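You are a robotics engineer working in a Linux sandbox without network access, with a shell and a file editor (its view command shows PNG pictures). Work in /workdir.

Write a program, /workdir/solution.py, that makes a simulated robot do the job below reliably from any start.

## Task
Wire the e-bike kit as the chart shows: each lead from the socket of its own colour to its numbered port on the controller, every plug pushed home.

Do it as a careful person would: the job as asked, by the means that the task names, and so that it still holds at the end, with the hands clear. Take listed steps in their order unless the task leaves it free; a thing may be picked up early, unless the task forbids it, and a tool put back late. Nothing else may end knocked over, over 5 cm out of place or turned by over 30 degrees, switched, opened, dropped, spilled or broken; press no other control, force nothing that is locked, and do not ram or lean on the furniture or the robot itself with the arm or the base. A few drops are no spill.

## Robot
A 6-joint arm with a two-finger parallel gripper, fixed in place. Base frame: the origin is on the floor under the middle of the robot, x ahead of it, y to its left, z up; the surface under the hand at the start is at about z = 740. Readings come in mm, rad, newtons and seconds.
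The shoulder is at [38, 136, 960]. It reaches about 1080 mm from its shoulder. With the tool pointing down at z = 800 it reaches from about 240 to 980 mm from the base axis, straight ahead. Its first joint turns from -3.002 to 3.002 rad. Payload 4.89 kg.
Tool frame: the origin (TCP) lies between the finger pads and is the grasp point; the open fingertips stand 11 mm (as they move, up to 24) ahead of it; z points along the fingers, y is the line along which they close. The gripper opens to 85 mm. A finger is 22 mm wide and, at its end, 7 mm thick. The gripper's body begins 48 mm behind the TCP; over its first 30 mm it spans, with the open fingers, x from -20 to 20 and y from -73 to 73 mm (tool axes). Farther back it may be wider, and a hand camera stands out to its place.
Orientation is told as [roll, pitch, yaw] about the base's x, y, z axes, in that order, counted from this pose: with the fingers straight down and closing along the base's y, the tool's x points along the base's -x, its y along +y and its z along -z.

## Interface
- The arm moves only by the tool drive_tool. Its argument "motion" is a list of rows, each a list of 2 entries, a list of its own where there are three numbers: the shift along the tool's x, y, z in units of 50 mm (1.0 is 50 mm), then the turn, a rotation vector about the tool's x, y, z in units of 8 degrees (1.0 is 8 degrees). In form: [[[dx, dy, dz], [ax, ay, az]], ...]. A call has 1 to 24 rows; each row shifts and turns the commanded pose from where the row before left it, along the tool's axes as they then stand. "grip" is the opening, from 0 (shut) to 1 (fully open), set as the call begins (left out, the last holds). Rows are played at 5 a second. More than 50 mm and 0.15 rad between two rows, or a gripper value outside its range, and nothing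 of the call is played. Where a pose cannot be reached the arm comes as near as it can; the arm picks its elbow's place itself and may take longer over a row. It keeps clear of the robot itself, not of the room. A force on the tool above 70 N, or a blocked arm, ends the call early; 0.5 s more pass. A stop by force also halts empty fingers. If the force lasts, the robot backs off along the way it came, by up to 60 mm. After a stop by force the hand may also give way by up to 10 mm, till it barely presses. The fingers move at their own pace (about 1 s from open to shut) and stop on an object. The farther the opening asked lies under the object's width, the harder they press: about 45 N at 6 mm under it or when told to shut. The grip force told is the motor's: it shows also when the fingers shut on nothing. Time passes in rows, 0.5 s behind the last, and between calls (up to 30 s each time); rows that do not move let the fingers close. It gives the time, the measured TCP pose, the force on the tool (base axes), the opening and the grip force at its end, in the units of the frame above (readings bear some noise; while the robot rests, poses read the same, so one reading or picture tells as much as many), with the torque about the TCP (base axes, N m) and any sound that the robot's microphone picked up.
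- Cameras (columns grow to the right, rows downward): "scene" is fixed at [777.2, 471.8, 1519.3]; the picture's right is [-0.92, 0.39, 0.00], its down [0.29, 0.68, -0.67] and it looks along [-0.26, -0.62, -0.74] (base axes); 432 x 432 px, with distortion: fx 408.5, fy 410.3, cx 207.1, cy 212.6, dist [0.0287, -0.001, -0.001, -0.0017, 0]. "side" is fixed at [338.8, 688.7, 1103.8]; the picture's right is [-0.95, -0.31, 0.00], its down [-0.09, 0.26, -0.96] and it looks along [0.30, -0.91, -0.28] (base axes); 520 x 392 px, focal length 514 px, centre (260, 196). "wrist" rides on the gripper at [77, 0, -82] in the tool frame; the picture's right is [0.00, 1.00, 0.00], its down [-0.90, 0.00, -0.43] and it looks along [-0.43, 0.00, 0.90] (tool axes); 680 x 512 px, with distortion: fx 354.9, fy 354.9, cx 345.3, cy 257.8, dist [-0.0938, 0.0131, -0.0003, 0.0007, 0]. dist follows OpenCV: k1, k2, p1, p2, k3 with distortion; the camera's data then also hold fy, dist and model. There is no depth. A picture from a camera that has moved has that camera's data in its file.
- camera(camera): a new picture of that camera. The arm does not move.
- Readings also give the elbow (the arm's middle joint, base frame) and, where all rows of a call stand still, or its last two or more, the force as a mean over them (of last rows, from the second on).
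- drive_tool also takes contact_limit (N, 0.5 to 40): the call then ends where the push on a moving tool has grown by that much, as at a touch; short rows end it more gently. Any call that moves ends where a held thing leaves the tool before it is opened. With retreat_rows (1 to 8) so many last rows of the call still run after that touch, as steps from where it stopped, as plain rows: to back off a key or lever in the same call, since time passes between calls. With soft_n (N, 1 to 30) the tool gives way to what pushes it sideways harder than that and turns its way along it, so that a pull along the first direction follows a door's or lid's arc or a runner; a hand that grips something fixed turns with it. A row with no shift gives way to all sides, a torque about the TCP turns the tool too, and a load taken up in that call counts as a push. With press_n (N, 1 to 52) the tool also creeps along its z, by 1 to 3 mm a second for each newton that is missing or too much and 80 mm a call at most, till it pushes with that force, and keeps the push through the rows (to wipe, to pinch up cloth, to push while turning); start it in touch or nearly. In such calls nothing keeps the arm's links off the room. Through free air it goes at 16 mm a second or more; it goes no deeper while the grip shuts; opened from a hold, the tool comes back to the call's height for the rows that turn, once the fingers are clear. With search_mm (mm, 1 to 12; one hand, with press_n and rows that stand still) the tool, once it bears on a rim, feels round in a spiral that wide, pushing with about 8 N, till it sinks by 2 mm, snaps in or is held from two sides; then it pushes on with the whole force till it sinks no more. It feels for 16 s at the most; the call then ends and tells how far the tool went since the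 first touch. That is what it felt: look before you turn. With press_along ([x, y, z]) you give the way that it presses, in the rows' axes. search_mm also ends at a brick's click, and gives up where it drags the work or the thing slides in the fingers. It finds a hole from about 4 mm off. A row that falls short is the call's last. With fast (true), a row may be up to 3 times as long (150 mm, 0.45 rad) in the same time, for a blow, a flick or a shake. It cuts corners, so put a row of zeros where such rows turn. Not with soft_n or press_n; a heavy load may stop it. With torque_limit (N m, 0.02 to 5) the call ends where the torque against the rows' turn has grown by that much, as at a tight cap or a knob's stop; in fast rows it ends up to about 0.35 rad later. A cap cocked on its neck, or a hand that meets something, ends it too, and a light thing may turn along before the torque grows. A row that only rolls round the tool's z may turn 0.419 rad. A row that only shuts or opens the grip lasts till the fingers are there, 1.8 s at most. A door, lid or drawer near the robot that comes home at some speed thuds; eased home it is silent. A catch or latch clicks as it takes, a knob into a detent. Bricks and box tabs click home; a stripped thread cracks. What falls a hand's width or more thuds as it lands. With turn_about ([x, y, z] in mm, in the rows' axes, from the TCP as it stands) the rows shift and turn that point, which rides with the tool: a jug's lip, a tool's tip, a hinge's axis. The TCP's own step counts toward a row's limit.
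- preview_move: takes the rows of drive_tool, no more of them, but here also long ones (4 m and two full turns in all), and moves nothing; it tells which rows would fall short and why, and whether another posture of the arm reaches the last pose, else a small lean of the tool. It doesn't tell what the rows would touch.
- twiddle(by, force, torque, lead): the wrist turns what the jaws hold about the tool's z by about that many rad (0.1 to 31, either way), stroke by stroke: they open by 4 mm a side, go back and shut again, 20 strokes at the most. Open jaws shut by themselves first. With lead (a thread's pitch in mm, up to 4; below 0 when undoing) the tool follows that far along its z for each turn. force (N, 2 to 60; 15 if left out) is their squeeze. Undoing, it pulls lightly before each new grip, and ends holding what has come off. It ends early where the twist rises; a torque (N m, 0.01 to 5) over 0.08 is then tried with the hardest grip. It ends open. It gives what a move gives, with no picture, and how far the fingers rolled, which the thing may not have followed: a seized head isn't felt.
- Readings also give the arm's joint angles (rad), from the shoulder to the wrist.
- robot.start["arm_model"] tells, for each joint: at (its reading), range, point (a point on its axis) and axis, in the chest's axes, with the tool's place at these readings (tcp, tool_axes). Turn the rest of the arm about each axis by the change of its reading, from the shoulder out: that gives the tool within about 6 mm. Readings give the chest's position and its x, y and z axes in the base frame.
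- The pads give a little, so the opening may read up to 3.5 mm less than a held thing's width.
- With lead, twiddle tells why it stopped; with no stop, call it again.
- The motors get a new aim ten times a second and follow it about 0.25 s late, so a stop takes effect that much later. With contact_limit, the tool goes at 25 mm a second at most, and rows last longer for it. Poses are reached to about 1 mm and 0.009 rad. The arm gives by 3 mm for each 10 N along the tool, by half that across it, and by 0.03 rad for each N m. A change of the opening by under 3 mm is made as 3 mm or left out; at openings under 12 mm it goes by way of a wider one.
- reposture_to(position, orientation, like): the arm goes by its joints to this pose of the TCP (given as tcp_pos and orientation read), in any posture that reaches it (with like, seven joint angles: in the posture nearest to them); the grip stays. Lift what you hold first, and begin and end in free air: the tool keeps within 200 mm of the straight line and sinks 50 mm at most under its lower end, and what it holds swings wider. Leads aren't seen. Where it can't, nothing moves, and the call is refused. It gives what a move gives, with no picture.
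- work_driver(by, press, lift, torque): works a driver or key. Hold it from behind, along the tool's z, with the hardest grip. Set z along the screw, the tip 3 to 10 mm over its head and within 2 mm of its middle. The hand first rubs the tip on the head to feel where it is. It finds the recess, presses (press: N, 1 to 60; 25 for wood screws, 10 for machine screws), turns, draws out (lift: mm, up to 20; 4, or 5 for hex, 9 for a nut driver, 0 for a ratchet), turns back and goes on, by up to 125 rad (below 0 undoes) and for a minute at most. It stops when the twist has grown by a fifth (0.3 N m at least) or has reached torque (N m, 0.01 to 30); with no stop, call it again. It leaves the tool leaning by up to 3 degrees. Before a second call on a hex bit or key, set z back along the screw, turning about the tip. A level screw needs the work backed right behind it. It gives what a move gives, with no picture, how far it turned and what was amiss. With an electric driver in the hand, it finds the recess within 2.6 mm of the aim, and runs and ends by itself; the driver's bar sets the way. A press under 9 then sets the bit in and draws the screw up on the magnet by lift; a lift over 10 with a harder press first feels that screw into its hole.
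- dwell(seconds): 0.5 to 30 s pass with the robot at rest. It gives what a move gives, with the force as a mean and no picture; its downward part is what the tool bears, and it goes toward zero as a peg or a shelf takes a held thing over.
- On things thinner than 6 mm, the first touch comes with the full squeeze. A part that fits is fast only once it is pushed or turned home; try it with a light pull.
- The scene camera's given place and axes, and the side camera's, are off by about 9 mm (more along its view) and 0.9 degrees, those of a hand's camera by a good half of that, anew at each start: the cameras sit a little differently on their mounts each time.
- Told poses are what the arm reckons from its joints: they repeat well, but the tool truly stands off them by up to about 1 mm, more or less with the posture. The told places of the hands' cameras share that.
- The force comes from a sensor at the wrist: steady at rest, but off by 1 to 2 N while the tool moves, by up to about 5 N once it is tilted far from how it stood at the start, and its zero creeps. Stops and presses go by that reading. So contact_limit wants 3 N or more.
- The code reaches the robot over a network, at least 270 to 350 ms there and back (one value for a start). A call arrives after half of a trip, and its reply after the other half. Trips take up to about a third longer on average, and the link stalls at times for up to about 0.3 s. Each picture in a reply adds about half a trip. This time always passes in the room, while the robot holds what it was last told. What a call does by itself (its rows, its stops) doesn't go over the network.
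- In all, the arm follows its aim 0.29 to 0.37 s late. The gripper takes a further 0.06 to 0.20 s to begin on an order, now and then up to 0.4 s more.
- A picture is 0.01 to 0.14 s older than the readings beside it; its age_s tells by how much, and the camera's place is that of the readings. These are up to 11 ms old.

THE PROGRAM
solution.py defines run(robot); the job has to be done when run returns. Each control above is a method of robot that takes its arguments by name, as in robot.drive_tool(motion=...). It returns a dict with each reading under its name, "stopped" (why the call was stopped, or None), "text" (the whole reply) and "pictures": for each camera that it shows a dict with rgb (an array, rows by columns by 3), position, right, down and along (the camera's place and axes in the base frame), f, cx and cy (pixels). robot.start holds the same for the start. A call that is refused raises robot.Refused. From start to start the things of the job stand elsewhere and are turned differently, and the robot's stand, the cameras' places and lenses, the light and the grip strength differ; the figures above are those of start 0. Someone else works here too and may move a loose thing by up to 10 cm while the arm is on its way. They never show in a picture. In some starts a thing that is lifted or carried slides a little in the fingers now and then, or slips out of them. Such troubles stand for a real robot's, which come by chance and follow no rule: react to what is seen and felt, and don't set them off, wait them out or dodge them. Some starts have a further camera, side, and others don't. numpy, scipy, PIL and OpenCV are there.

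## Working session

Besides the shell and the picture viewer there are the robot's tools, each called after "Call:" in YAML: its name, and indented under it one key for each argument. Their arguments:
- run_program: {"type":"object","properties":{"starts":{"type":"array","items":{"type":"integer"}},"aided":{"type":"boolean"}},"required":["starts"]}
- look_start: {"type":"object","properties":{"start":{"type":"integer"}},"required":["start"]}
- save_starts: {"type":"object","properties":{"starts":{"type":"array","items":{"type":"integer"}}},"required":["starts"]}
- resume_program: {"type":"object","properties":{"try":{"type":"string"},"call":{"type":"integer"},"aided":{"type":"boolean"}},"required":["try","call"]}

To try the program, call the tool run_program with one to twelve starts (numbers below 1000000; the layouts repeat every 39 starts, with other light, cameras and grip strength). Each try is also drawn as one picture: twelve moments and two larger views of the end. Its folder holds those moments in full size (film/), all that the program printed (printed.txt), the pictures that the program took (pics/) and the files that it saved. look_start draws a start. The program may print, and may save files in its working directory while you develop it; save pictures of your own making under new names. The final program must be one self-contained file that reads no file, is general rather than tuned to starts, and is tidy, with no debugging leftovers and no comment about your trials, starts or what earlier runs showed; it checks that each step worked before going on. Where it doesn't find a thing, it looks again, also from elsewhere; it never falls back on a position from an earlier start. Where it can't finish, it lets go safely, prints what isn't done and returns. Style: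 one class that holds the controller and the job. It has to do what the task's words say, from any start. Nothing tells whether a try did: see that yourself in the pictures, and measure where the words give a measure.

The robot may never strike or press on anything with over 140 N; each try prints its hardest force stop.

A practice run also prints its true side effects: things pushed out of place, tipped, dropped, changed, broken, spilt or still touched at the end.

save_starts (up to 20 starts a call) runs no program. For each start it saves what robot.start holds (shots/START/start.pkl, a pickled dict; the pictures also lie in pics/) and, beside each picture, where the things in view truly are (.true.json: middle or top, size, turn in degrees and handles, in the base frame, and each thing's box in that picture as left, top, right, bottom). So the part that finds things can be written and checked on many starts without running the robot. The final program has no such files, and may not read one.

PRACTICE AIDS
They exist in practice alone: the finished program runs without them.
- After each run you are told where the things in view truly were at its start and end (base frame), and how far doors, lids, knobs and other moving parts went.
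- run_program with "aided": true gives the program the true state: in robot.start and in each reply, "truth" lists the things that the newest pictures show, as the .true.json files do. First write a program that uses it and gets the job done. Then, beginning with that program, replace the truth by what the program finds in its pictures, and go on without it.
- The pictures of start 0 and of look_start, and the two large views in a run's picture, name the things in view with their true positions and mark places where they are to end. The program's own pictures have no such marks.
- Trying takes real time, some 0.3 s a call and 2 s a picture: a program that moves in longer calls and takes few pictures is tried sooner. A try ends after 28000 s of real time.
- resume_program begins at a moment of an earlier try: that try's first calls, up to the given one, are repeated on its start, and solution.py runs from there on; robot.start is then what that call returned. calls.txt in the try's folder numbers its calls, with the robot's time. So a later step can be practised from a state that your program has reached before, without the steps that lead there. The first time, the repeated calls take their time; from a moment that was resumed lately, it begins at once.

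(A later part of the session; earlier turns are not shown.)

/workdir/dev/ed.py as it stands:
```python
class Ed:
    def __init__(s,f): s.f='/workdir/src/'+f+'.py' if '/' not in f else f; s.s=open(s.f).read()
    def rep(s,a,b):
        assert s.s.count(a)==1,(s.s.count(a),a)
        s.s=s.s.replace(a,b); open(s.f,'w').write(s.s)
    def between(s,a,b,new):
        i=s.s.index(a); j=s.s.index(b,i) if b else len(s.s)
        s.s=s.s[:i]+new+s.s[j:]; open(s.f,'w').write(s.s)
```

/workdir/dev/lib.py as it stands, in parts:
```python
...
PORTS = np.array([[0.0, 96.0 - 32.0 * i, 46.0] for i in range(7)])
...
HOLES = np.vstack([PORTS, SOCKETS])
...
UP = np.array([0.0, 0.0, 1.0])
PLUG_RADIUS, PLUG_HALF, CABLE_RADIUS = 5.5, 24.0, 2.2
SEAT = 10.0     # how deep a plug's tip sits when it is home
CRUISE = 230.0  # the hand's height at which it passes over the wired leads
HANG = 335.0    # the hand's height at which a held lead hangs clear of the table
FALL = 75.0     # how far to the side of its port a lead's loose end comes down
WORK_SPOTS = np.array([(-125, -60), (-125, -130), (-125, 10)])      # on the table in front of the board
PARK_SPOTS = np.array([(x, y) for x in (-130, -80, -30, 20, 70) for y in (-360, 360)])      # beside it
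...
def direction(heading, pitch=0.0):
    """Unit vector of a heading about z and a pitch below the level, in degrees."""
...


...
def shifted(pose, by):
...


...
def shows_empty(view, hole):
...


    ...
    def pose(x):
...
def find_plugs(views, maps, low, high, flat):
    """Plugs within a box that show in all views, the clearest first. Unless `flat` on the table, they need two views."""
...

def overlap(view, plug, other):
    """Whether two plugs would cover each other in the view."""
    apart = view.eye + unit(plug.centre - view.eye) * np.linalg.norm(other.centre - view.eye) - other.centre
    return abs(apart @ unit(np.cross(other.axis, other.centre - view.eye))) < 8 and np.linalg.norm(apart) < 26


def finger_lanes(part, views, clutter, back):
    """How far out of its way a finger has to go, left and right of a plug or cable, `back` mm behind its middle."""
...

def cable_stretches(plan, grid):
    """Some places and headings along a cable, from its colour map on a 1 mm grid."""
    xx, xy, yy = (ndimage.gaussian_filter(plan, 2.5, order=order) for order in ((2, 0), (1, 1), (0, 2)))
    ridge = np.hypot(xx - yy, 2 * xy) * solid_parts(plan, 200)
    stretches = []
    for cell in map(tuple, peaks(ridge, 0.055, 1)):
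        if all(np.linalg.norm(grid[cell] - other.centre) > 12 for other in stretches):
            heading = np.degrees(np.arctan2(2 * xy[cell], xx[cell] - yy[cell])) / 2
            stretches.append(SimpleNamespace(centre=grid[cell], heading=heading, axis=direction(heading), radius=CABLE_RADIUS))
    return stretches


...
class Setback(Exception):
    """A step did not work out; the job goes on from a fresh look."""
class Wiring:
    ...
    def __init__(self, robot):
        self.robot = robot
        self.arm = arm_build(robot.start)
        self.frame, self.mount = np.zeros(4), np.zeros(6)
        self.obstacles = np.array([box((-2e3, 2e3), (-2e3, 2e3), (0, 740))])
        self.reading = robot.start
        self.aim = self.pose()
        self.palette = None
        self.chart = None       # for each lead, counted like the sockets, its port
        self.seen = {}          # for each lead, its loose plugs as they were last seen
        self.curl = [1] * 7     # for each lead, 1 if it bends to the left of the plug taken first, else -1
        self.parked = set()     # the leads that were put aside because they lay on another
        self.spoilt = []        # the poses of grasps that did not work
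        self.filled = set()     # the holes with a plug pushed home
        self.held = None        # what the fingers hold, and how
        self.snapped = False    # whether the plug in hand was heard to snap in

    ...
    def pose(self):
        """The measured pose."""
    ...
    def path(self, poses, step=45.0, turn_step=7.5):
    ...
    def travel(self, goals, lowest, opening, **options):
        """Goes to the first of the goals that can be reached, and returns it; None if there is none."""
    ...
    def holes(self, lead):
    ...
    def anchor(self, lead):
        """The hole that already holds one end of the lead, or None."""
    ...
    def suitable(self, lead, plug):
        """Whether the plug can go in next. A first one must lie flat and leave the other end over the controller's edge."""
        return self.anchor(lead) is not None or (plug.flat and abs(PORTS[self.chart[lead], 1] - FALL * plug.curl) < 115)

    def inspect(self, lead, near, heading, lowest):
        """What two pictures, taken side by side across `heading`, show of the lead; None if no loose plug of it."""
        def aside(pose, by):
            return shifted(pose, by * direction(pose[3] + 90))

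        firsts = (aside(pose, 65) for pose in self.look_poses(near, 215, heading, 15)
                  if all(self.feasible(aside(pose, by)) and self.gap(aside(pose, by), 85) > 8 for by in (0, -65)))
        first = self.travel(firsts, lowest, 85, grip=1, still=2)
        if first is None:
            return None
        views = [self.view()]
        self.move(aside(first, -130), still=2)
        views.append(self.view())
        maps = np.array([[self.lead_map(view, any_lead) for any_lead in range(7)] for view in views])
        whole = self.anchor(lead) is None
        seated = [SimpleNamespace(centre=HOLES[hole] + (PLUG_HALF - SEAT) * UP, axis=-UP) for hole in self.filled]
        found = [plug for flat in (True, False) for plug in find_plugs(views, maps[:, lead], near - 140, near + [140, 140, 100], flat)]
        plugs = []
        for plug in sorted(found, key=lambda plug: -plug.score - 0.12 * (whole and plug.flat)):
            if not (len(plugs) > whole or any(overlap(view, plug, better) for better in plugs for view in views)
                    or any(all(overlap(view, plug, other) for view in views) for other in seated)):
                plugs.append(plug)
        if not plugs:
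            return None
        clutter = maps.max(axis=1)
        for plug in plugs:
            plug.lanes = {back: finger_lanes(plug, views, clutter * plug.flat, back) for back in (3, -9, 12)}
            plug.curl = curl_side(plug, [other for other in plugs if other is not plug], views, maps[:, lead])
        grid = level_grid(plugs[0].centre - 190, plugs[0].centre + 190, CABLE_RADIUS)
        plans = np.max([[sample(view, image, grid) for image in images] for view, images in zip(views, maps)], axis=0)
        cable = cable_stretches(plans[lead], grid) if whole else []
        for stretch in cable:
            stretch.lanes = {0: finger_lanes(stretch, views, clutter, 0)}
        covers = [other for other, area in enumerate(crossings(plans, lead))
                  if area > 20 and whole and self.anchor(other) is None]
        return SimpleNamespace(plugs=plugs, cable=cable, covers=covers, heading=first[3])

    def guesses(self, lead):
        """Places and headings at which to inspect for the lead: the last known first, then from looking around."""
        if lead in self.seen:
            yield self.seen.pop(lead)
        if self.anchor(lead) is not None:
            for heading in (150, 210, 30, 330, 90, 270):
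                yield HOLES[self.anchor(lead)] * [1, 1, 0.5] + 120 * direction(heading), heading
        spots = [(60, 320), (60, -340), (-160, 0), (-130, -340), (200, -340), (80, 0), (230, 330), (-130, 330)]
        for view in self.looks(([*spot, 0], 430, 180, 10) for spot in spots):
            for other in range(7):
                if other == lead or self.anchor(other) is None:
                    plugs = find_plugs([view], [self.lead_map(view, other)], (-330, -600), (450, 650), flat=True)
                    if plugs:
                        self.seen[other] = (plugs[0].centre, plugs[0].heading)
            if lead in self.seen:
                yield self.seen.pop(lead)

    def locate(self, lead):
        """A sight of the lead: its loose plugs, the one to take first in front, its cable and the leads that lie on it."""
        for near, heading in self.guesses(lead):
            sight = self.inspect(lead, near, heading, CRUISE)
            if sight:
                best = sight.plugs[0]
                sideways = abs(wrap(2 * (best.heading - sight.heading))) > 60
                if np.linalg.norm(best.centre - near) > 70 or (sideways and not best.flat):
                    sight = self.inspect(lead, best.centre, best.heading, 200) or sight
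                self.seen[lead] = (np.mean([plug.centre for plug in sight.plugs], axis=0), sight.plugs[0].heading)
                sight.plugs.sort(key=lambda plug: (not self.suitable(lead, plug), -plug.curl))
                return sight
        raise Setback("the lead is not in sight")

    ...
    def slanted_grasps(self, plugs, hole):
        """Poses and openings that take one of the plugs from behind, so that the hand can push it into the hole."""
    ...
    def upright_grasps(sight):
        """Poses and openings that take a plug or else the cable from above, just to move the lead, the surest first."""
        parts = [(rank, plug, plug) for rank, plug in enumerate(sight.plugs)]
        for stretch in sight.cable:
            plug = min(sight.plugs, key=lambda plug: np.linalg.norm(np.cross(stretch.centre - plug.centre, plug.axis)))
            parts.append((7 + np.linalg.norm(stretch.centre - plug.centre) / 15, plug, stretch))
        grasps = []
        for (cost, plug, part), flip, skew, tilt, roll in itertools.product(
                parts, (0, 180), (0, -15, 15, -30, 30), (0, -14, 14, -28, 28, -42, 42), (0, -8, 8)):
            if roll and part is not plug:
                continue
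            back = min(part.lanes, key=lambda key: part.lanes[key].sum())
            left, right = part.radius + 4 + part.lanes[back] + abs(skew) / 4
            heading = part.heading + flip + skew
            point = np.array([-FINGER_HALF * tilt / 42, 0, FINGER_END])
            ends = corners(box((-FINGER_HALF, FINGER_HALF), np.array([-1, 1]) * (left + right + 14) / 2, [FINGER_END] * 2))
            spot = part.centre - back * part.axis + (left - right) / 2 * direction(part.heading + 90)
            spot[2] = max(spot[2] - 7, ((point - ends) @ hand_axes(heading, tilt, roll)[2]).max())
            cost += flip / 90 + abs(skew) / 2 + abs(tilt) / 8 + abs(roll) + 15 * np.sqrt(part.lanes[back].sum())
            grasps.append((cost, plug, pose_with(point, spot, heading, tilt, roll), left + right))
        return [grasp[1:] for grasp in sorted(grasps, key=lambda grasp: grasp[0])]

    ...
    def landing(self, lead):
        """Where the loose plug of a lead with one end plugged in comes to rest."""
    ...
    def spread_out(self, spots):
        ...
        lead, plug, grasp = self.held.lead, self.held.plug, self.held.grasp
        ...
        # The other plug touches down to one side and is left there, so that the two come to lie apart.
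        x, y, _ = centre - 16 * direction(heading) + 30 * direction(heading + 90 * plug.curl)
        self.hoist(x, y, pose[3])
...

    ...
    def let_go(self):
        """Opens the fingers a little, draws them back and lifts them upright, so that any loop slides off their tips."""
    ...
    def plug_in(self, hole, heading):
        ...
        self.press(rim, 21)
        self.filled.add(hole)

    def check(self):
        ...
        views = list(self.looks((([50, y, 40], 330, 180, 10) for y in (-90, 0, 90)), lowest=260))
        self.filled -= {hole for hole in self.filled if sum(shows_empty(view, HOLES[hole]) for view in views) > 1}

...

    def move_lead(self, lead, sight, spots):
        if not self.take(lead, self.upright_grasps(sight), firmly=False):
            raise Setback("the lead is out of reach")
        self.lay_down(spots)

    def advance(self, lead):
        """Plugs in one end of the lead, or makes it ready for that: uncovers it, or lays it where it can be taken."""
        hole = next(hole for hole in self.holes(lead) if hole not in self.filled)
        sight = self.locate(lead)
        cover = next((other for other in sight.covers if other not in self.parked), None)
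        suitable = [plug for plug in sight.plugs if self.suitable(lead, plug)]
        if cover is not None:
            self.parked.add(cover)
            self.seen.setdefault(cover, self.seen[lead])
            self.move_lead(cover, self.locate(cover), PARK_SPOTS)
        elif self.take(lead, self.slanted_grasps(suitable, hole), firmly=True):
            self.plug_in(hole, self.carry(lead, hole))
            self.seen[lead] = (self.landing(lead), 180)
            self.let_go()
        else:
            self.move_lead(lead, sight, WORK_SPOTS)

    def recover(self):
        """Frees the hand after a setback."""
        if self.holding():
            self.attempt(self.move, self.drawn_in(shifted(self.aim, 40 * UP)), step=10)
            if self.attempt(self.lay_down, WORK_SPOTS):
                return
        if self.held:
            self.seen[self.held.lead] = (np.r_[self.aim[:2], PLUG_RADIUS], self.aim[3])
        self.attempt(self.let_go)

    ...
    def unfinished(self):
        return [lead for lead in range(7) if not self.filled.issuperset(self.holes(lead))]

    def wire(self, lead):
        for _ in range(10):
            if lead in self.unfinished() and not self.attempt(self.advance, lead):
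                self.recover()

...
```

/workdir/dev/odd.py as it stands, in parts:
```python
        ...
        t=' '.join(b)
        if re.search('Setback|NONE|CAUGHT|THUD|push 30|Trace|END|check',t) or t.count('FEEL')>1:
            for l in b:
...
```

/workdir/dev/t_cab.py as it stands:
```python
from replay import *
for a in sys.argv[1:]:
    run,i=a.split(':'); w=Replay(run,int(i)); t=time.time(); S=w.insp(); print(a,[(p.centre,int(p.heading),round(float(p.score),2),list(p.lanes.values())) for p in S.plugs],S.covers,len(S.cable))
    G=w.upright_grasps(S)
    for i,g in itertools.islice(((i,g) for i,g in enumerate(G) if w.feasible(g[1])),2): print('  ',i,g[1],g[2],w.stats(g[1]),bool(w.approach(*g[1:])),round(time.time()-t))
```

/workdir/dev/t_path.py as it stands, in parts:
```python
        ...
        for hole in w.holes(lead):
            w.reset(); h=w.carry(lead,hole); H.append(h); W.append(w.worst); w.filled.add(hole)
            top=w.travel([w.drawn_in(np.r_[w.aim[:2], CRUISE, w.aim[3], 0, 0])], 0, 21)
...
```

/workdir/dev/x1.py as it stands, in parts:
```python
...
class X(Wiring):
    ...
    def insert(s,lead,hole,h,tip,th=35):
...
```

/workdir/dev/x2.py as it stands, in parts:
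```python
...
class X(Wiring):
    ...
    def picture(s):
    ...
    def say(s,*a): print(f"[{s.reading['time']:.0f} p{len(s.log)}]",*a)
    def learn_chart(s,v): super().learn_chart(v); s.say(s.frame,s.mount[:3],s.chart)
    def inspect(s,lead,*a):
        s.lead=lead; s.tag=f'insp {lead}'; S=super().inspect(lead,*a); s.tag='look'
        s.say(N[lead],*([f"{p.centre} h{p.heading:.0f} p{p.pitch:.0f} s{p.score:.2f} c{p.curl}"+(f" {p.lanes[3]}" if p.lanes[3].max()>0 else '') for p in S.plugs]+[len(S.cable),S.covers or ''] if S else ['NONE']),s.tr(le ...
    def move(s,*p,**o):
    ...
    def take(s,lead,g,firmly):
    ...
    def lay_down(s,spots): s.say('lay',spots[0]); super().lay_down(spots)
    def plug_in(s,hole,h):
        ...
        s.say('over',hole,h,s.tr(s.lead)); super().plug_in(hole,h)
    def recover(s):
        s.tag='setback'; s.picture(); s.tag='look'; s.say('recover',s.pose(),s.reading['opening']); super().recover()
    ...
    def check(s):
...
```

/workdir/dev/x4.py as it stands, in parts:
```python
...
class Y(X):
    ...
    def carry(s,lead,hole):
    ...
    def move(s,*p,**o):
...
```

View /workdir/dev/m.png

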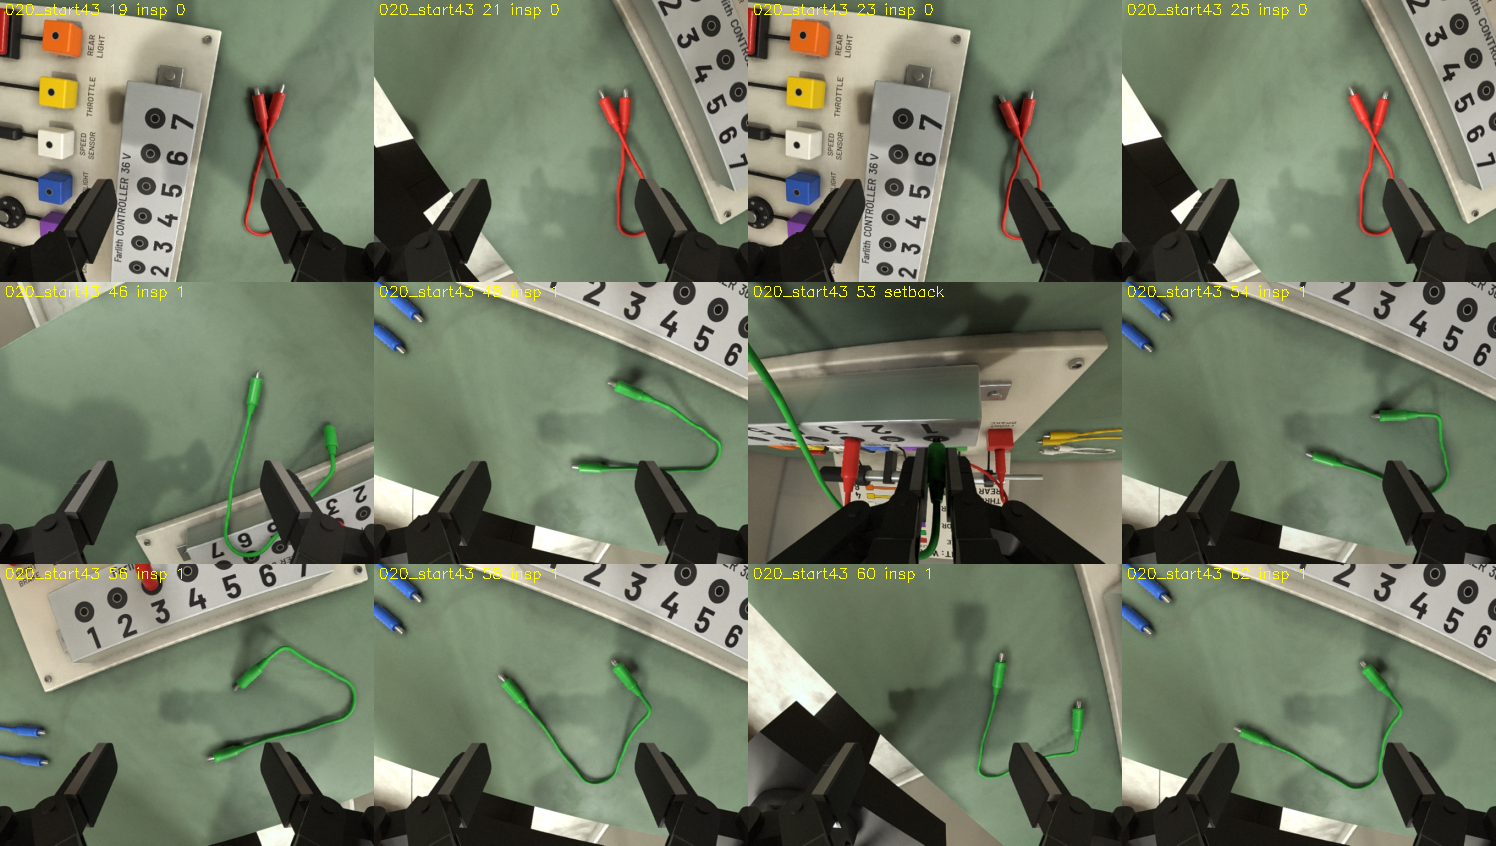

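```bash
cd /workdir && cat > /tmp/e.py <<'E'
import sys; sys.path.insert(0,'dev')
from ed import Ed
Ed('a_geo').rep("PLUG_RADIUS, PLUG_HALF, CABLE_RADIUS = 5.5, 24.0, 2.2","PLUG_RADIUS, PLUG_HALF, PIN_RADIUS, CABLE_RADIUS = 5.5, 24.0, 2.5, 2.2")
e=Ed('b_see')
e.rep('''def overlap(view, plug, other):''','''def loose_plugs(views, maps, near, count, seated):
    """Up to `count` distinct plugs round a place, other than the seated ones. With two, flat ones are the likelier."""
    def merit(plug):
        nearly_flat = abs(plug.pitch) < 15 and plug.centre[2] < 2 * PLUG_RADIUS
        return plug.score - (count > 1 and not plug.flat) * (0.12 if nearly_flat else 0.04)

    found = [plug for flat in (True, False) for plug in find_plugs(views, maps, near - 140, near + [140, 140, 100], flat)]
    plugs = []
    for plug in sorted(found, key=merit, reverse=True):
        if not (any(overlap(view, plug, better) for better in plugs for view in views)
                or any(all(overlap(view, plug, other) for view in views) for other in seated)):
            plugs.append(plug)
    return plugs[:count]


def overlap(view, plug, other):''')
e.rep('''            heading = np.degrees(np.arctan2(2 * xy[cell], xx[cell] - yy[cell])) / 2
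            stretches.append(SimpleNamespace(centre=grid[cell], heading=heading, axis=direction(heading), radius=CABLE_RADIUS))
''','''            stretches.append(rod(grid[cell], np.degrees(np.arctan2(2 * xy[cell], xx[cell] - yy[cell])) / 2, CABLE_RADIUS))
''')
e.rep('''def cable_stretches(''','''def rod(centre, heading, radius):
    return SimpleNamespace(centre=centre, heading=heading, axis=direction(heading), radius=radius)


def cable_stretches(''')
e=Ed('d_job')
e.rep('''        self.filled = set()     # the holes with a plug pushed home
''','''        self.relaid = [0] * 7   # for each lead, how often it was laid down to be taken afresh
        self.filled = {}        # for each hole with a plug pushed home, the hand's pose and hold as it let go
''')
e.between('''        """Whether the plug can go in next.''','''    def inspect(''','''        """Whether the plug can go in next.

        A second one has to lie off the board. A first one should lie flat and let the other end fall in front of the
        controller; those wishes are given up if laying the lead down anew doesn't meet them.
        """
        if self.anchor(lead) is not None:
            return plug.centre[0] < -60 or abs(plug.centre[1]) > 200
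        return self.relaid[lead] >= max(not plug.flat, 2 * (abs(PORTS[self.chart[lead], 1] - FALL * plug.curl) > 115))

''')
e.between('''        found = [plug for flat in''','''        if not plugs:''','''        plugs = loose_plugs(views, maps[:, lead], near, 1 + whole, seated)
''')
e.between('''        cable = cable_stretches(''','''        covers = [''','''        pins = [rod(plug.centre + (PLUG_HALF + 3) * plug.axis, plug.heading, PIN_RADIUS) for plug in plugs if plug.flat]
        thin = pins + cable_stretches(plans[lead], grid)
        for part in thin:
            part.lanes = {0: finger_lanes(part, views, clutter, 0)}
''')
e.rep("plugs=plugs, cable=cable,","plugs=plugs, thin=thin,")
e.between('''        if lead in self.seen:
            yield self.seen.pop(lead)
        if self.anchor''','''        spots = [(60, 320)''','''        if self.anchor(lead) is not None:
            yield from ((self.landing(lead) + [0, aside * self.curl[lead], 0], 180) for aside in (0, 130, -110))
            return
        if lead in self.seen:
            yield self.seen.pop(lead)
''')
e.rep('''"""A sight of the lead: its loose plugs, the one to take first in front, its cable and the leads that lie on it."""''','''"""The lead's loose plugs, the one to take first in front, its thin parts and the leads that lie on it; or None."""''')
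e.rep('''                return sight
        raise Setback("the lead is not in sight")''','''                return sight
        return None''')
e.between('''        for stretch in sight.cable:''','''        grasps = []''','''        for part in sight.thin:
            plug = min(sight.plugs, key=lambda plug: np.linalg.norm(np.cross(part.centre - plug.centre, plug.axis)))
            parts.append((6 + np.linalg.norm(part.centre - plug.centre) / 8, plug, part))
''')
e.rep("take a plug or else the cable from above","take a plug or else a thin part from above")
e.rep('''        x, y, _ = centre - 16 * direction(heading) + 30 * direction(heading + 90 * plug.curl)''','''        x, y, _ = centre - 16 * direction(heading) + (30 + 2 * plug.lanes[3].max()) * direction(heading + 90 * plug.curl)''')
e.rep('''        self.filled.add(hole)
''','''        self.filled[hole] = (self.pose(), self.held)

    def unplug(self, hole):
        """Draws a plug out again and lifts its whole lead out from among the others."""
        grasp, held = self.filled[hole]
        if self.travel([shifted(grasp, 45 * direction(grasp[3], -30))], CRUISE, 20, grip=20 / 85, still=2) is None:
            raise Setback("the plugged end is out of reach")
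        self.aim = self.pose()
        self.move(shifted(grasp, UP), step=4, contact_limit=5)
        self.move(self.aim, grip=0, still=2)
        if self.reading["opening"] < 9:
            self.let_go()
            self.check()
            raise Setback("the fingers missed the plugged end")
        self.held = held
        del self.filled[hole]
        self.move(shifted(self.aim, 30 * UP), step=3)
        self.move(*(np.r_[x, grasp[1], HANG + 110, grasp[3], 10, 0] for x in (grasp[0], -150)), step=25)
''')
e.rep('''        self.filled -= {hole for hole in self.filled if sum(shows_empty(view, HOLES[hole]) for view in views) > 1}''','''        for hole in list(self.filled):
            if sum(shows_empty(view, HOLES[hole]) for view in views) > 1:
                del self.filled[hole]''')
e.between('''    def move_lead(''','''    def recover(''','''    def move_lead(self, lead, sight, spots):
        if sight is None:
            raise Setback("the lead is not in sight")
        if not self.take(lead, self.upright_grasps(sight), firmly=False):
            raise Setback("the lead is out of reach")
        self.lay_down(spots)

    def advance(self, lead):
        """Plugs in one end of the lead, or makes it ready for that: uncovers it, or lays it where it can be taken."""
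        hole = next(hole for hole in self.holes(lead) if hole not in self.filled)
        sight = self.locate(lead)
        covers = [other for other in sight.covers if other not in self.parked] if sight else []
        suitable = [plug for plug in sight.plugs if self.suitable(lead, plug)] if sight else []
        if covers:
            self.parked.add(covers[0])
            self.seen.setdefault(covers[0], self.seen[lead])
            self.move_lead(covers[0], self.locate(covers[0]), PARK_SPOTS)
        elif self.take(lead, self.slanted_grasps(suitable, hole), firmly=True):
            self.plug_in(hole, self.carry(lead, hole))
            self.let_go()
        elif self.anchor(lead) is None:
            self.relaid[lead] += 1
            self.move_lead(lead, sight, WORK_SPOTS)
        else:
            self.unplug(self.anchor(lead))
            self.lay_down(WORK_SPOTS)

''')
e.rep('''            self.seen[self.held.lead] = (np.r_[self.aim[:2], PLUG_RADIUS], self.aim[3])''','''            self.seen.pop(self.held.lead, None)''')
e.rep("if not self.filled.issuperset(self.holes(lead))]","if any(hole not in self.filled for hole in self.holes(lead))]")
e.rep('''        for _ in range(10):
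            if lead in''','''        for _ in range(12):
            if lead in''')
e=Ed('dev/x2.py')
e.rep("len(S.cable)","len(S.thin)")
e.rep("    def recover(s):","    def unplug(s,hole): s.say('UNPLUG',hole); super().unplug(hole); s.tag='unplugged'; s.picture(); s.tag='look'; s.say('  out',s.reading['opening'])\n    def recover(s):")
E
python3 /tmp/e.py; sed -i 's/S.cable/S.thin/' dev/t_*.py; sed -i 's/w.filled.add(hole)/w.filled[hole]=0/' dev/t_path.py; sed -i "s/'Setback|NONE/'UNPLUG|Setback|NONE/" dev/odd.py; dev/build.sh dev/x2.py dev/x4.py;  python3 dev/t_cab.py 020_start43:19 020_start43:21 020_start43:23 020_start43:48 020_start43:50 015_start23:48 019_start30303:27 018_start6:21| cut -c1-330
```

```text
020_start43:19 [(array([-119., -126.,    6.]), -91, 0.73, [array([19,  0]), array([19,  0]), array([16,  0])]), (array([-103., -121.,    6.]), -66, 0.71, [array([ 0, 18]), array([ 0, 19]), array([ 0, 14])])] [] 18
   0 [-120. -153.   24.  -92.    0.    0.] 13.0 [ 22. 509. 305.  35.] True 3
   1 [ -92. -146.   24.  -67.    0.    0.] 13.0 [ 10. 488. 326.  14.] True 3
020_start43:21 [(array([-105.,    6.,    6.]), 85, 0.8, [array([ 0, 18]), array([ 0, 18]), array([ 0, 15])]), (array([-91.,  -3.,   6.]), 60, 0.77, [array([17,  0]), array([19,  0]), array([13,  0])])] [] 14
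   0 [-103.   33.   24.   85.    0.    0.] 13.0 [ 16. 561. 252. 108.] True 3
   2 [-103.   35.   25.   85.  -14.    0.] 13.0 [ 15. 560. 255.  99.] True 3
020_start43:23 [(array([-122., -121.,    6.]), -88, 0.8, [array([21,  0]), array([21,  0]), array([19,  0])]), (array([-103., -116.,    6.]), -56, 0.7, [array([ 0, 21]), array([ 0, 21]), array([ 0, 19])])] [] 16
   0 [-122. -148.   23.  -88.    0.    0.] 13.0 [ 21. 513. 300.  32.] True 3
   2 [-122. -150.   25.  -88.  -14.    0.] 13.0 [ 23. 470. 341.  27.] True 3
020_start43:48 [(array([-87.,  -5.,  11.]), 90, 1.0, [array([0, 0]), array([0, 0]), array([0, 0])]), (array([-191.,  -16.,   -2.]), 160, 0.75, [array([0, 0]), array([0, 0]), array([0, 0])])] [] 16
   0 [-87.  -8.  29.  90.   0.   0.] 19.0 [  6. 536. 277. 118.] True 3
   1 [-189.  -17.   23.  161.    0.    0.] 19.0 [ 21. 639. 172. 149.] True 3
020_start43:50 [(array([-87.,  -5.,  11.]), 90, 1.0, [array([0, 0]), array([0, 0]), array([0, 0])])] [] 18
   0 [-87.  -8.  29.  91.   0.   0.] 19.0 [  5. 536. 276. 118.] True 3
   1 [-87.  -6.  29.  91. -14.   0.] 19.0 [  5. 548. 267. 111.] True 3
015_start23:48 [(array([180., 307.,   6.]), -82, 0.88, [array([ 0, 21]), array([ 0, 20]), array([ 0, 21])]), (array([159., 304.,   6.]), -76, 0.85, [array([21,  0]), array([20,  0]), array([21,  0])])] [] 20
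   0 [183. 280.  24. -83.   0.   0.] 13.0 [ 21.  44. 772.  82.] True 3
   1 [166. 278.  24. -76.   0.   0.] 13.0 [ 22.  62. 754.  75.] True 3
019_start30303:27 [(array([-89., 136.,   6.]), -88, 0.92, [array([0, 0]), array([0, 0]), array([0, 0])]), (array([-129.,  135.,    6.]), -88, 0.89, [array([0, 0]), array([0, 0]), array([0, 0])])] [] 21
   0 [-89. 139.  24. -89.   0.   0.] 19.0 [  9. 548. 265.  57.] True 3
   1 [-129.  138.   23.  -89.    0.    0.] 19.0 [ 21. 589. 223.  53.] True 3
018_start6:21 [(array([ 145., -318.,    6.]), 76, 0.87, [array([ 0, 15]), array([ 0, 14]), array([ 0, 15])]), (array([ 159., -318.,    6.]), 84, 0.86, [array([14,  0]), array([12,  0]), array([14,  0])])] [] 20
   0 [ 157. -348.   24.   85.    0.    0.] 12.4 [ 22. 120. 696. 121.] True 4
   1 [ 137. -350.   24.   75.    0.    0.] 12.4 [ 22. 136. 680. 113.] True 4
```

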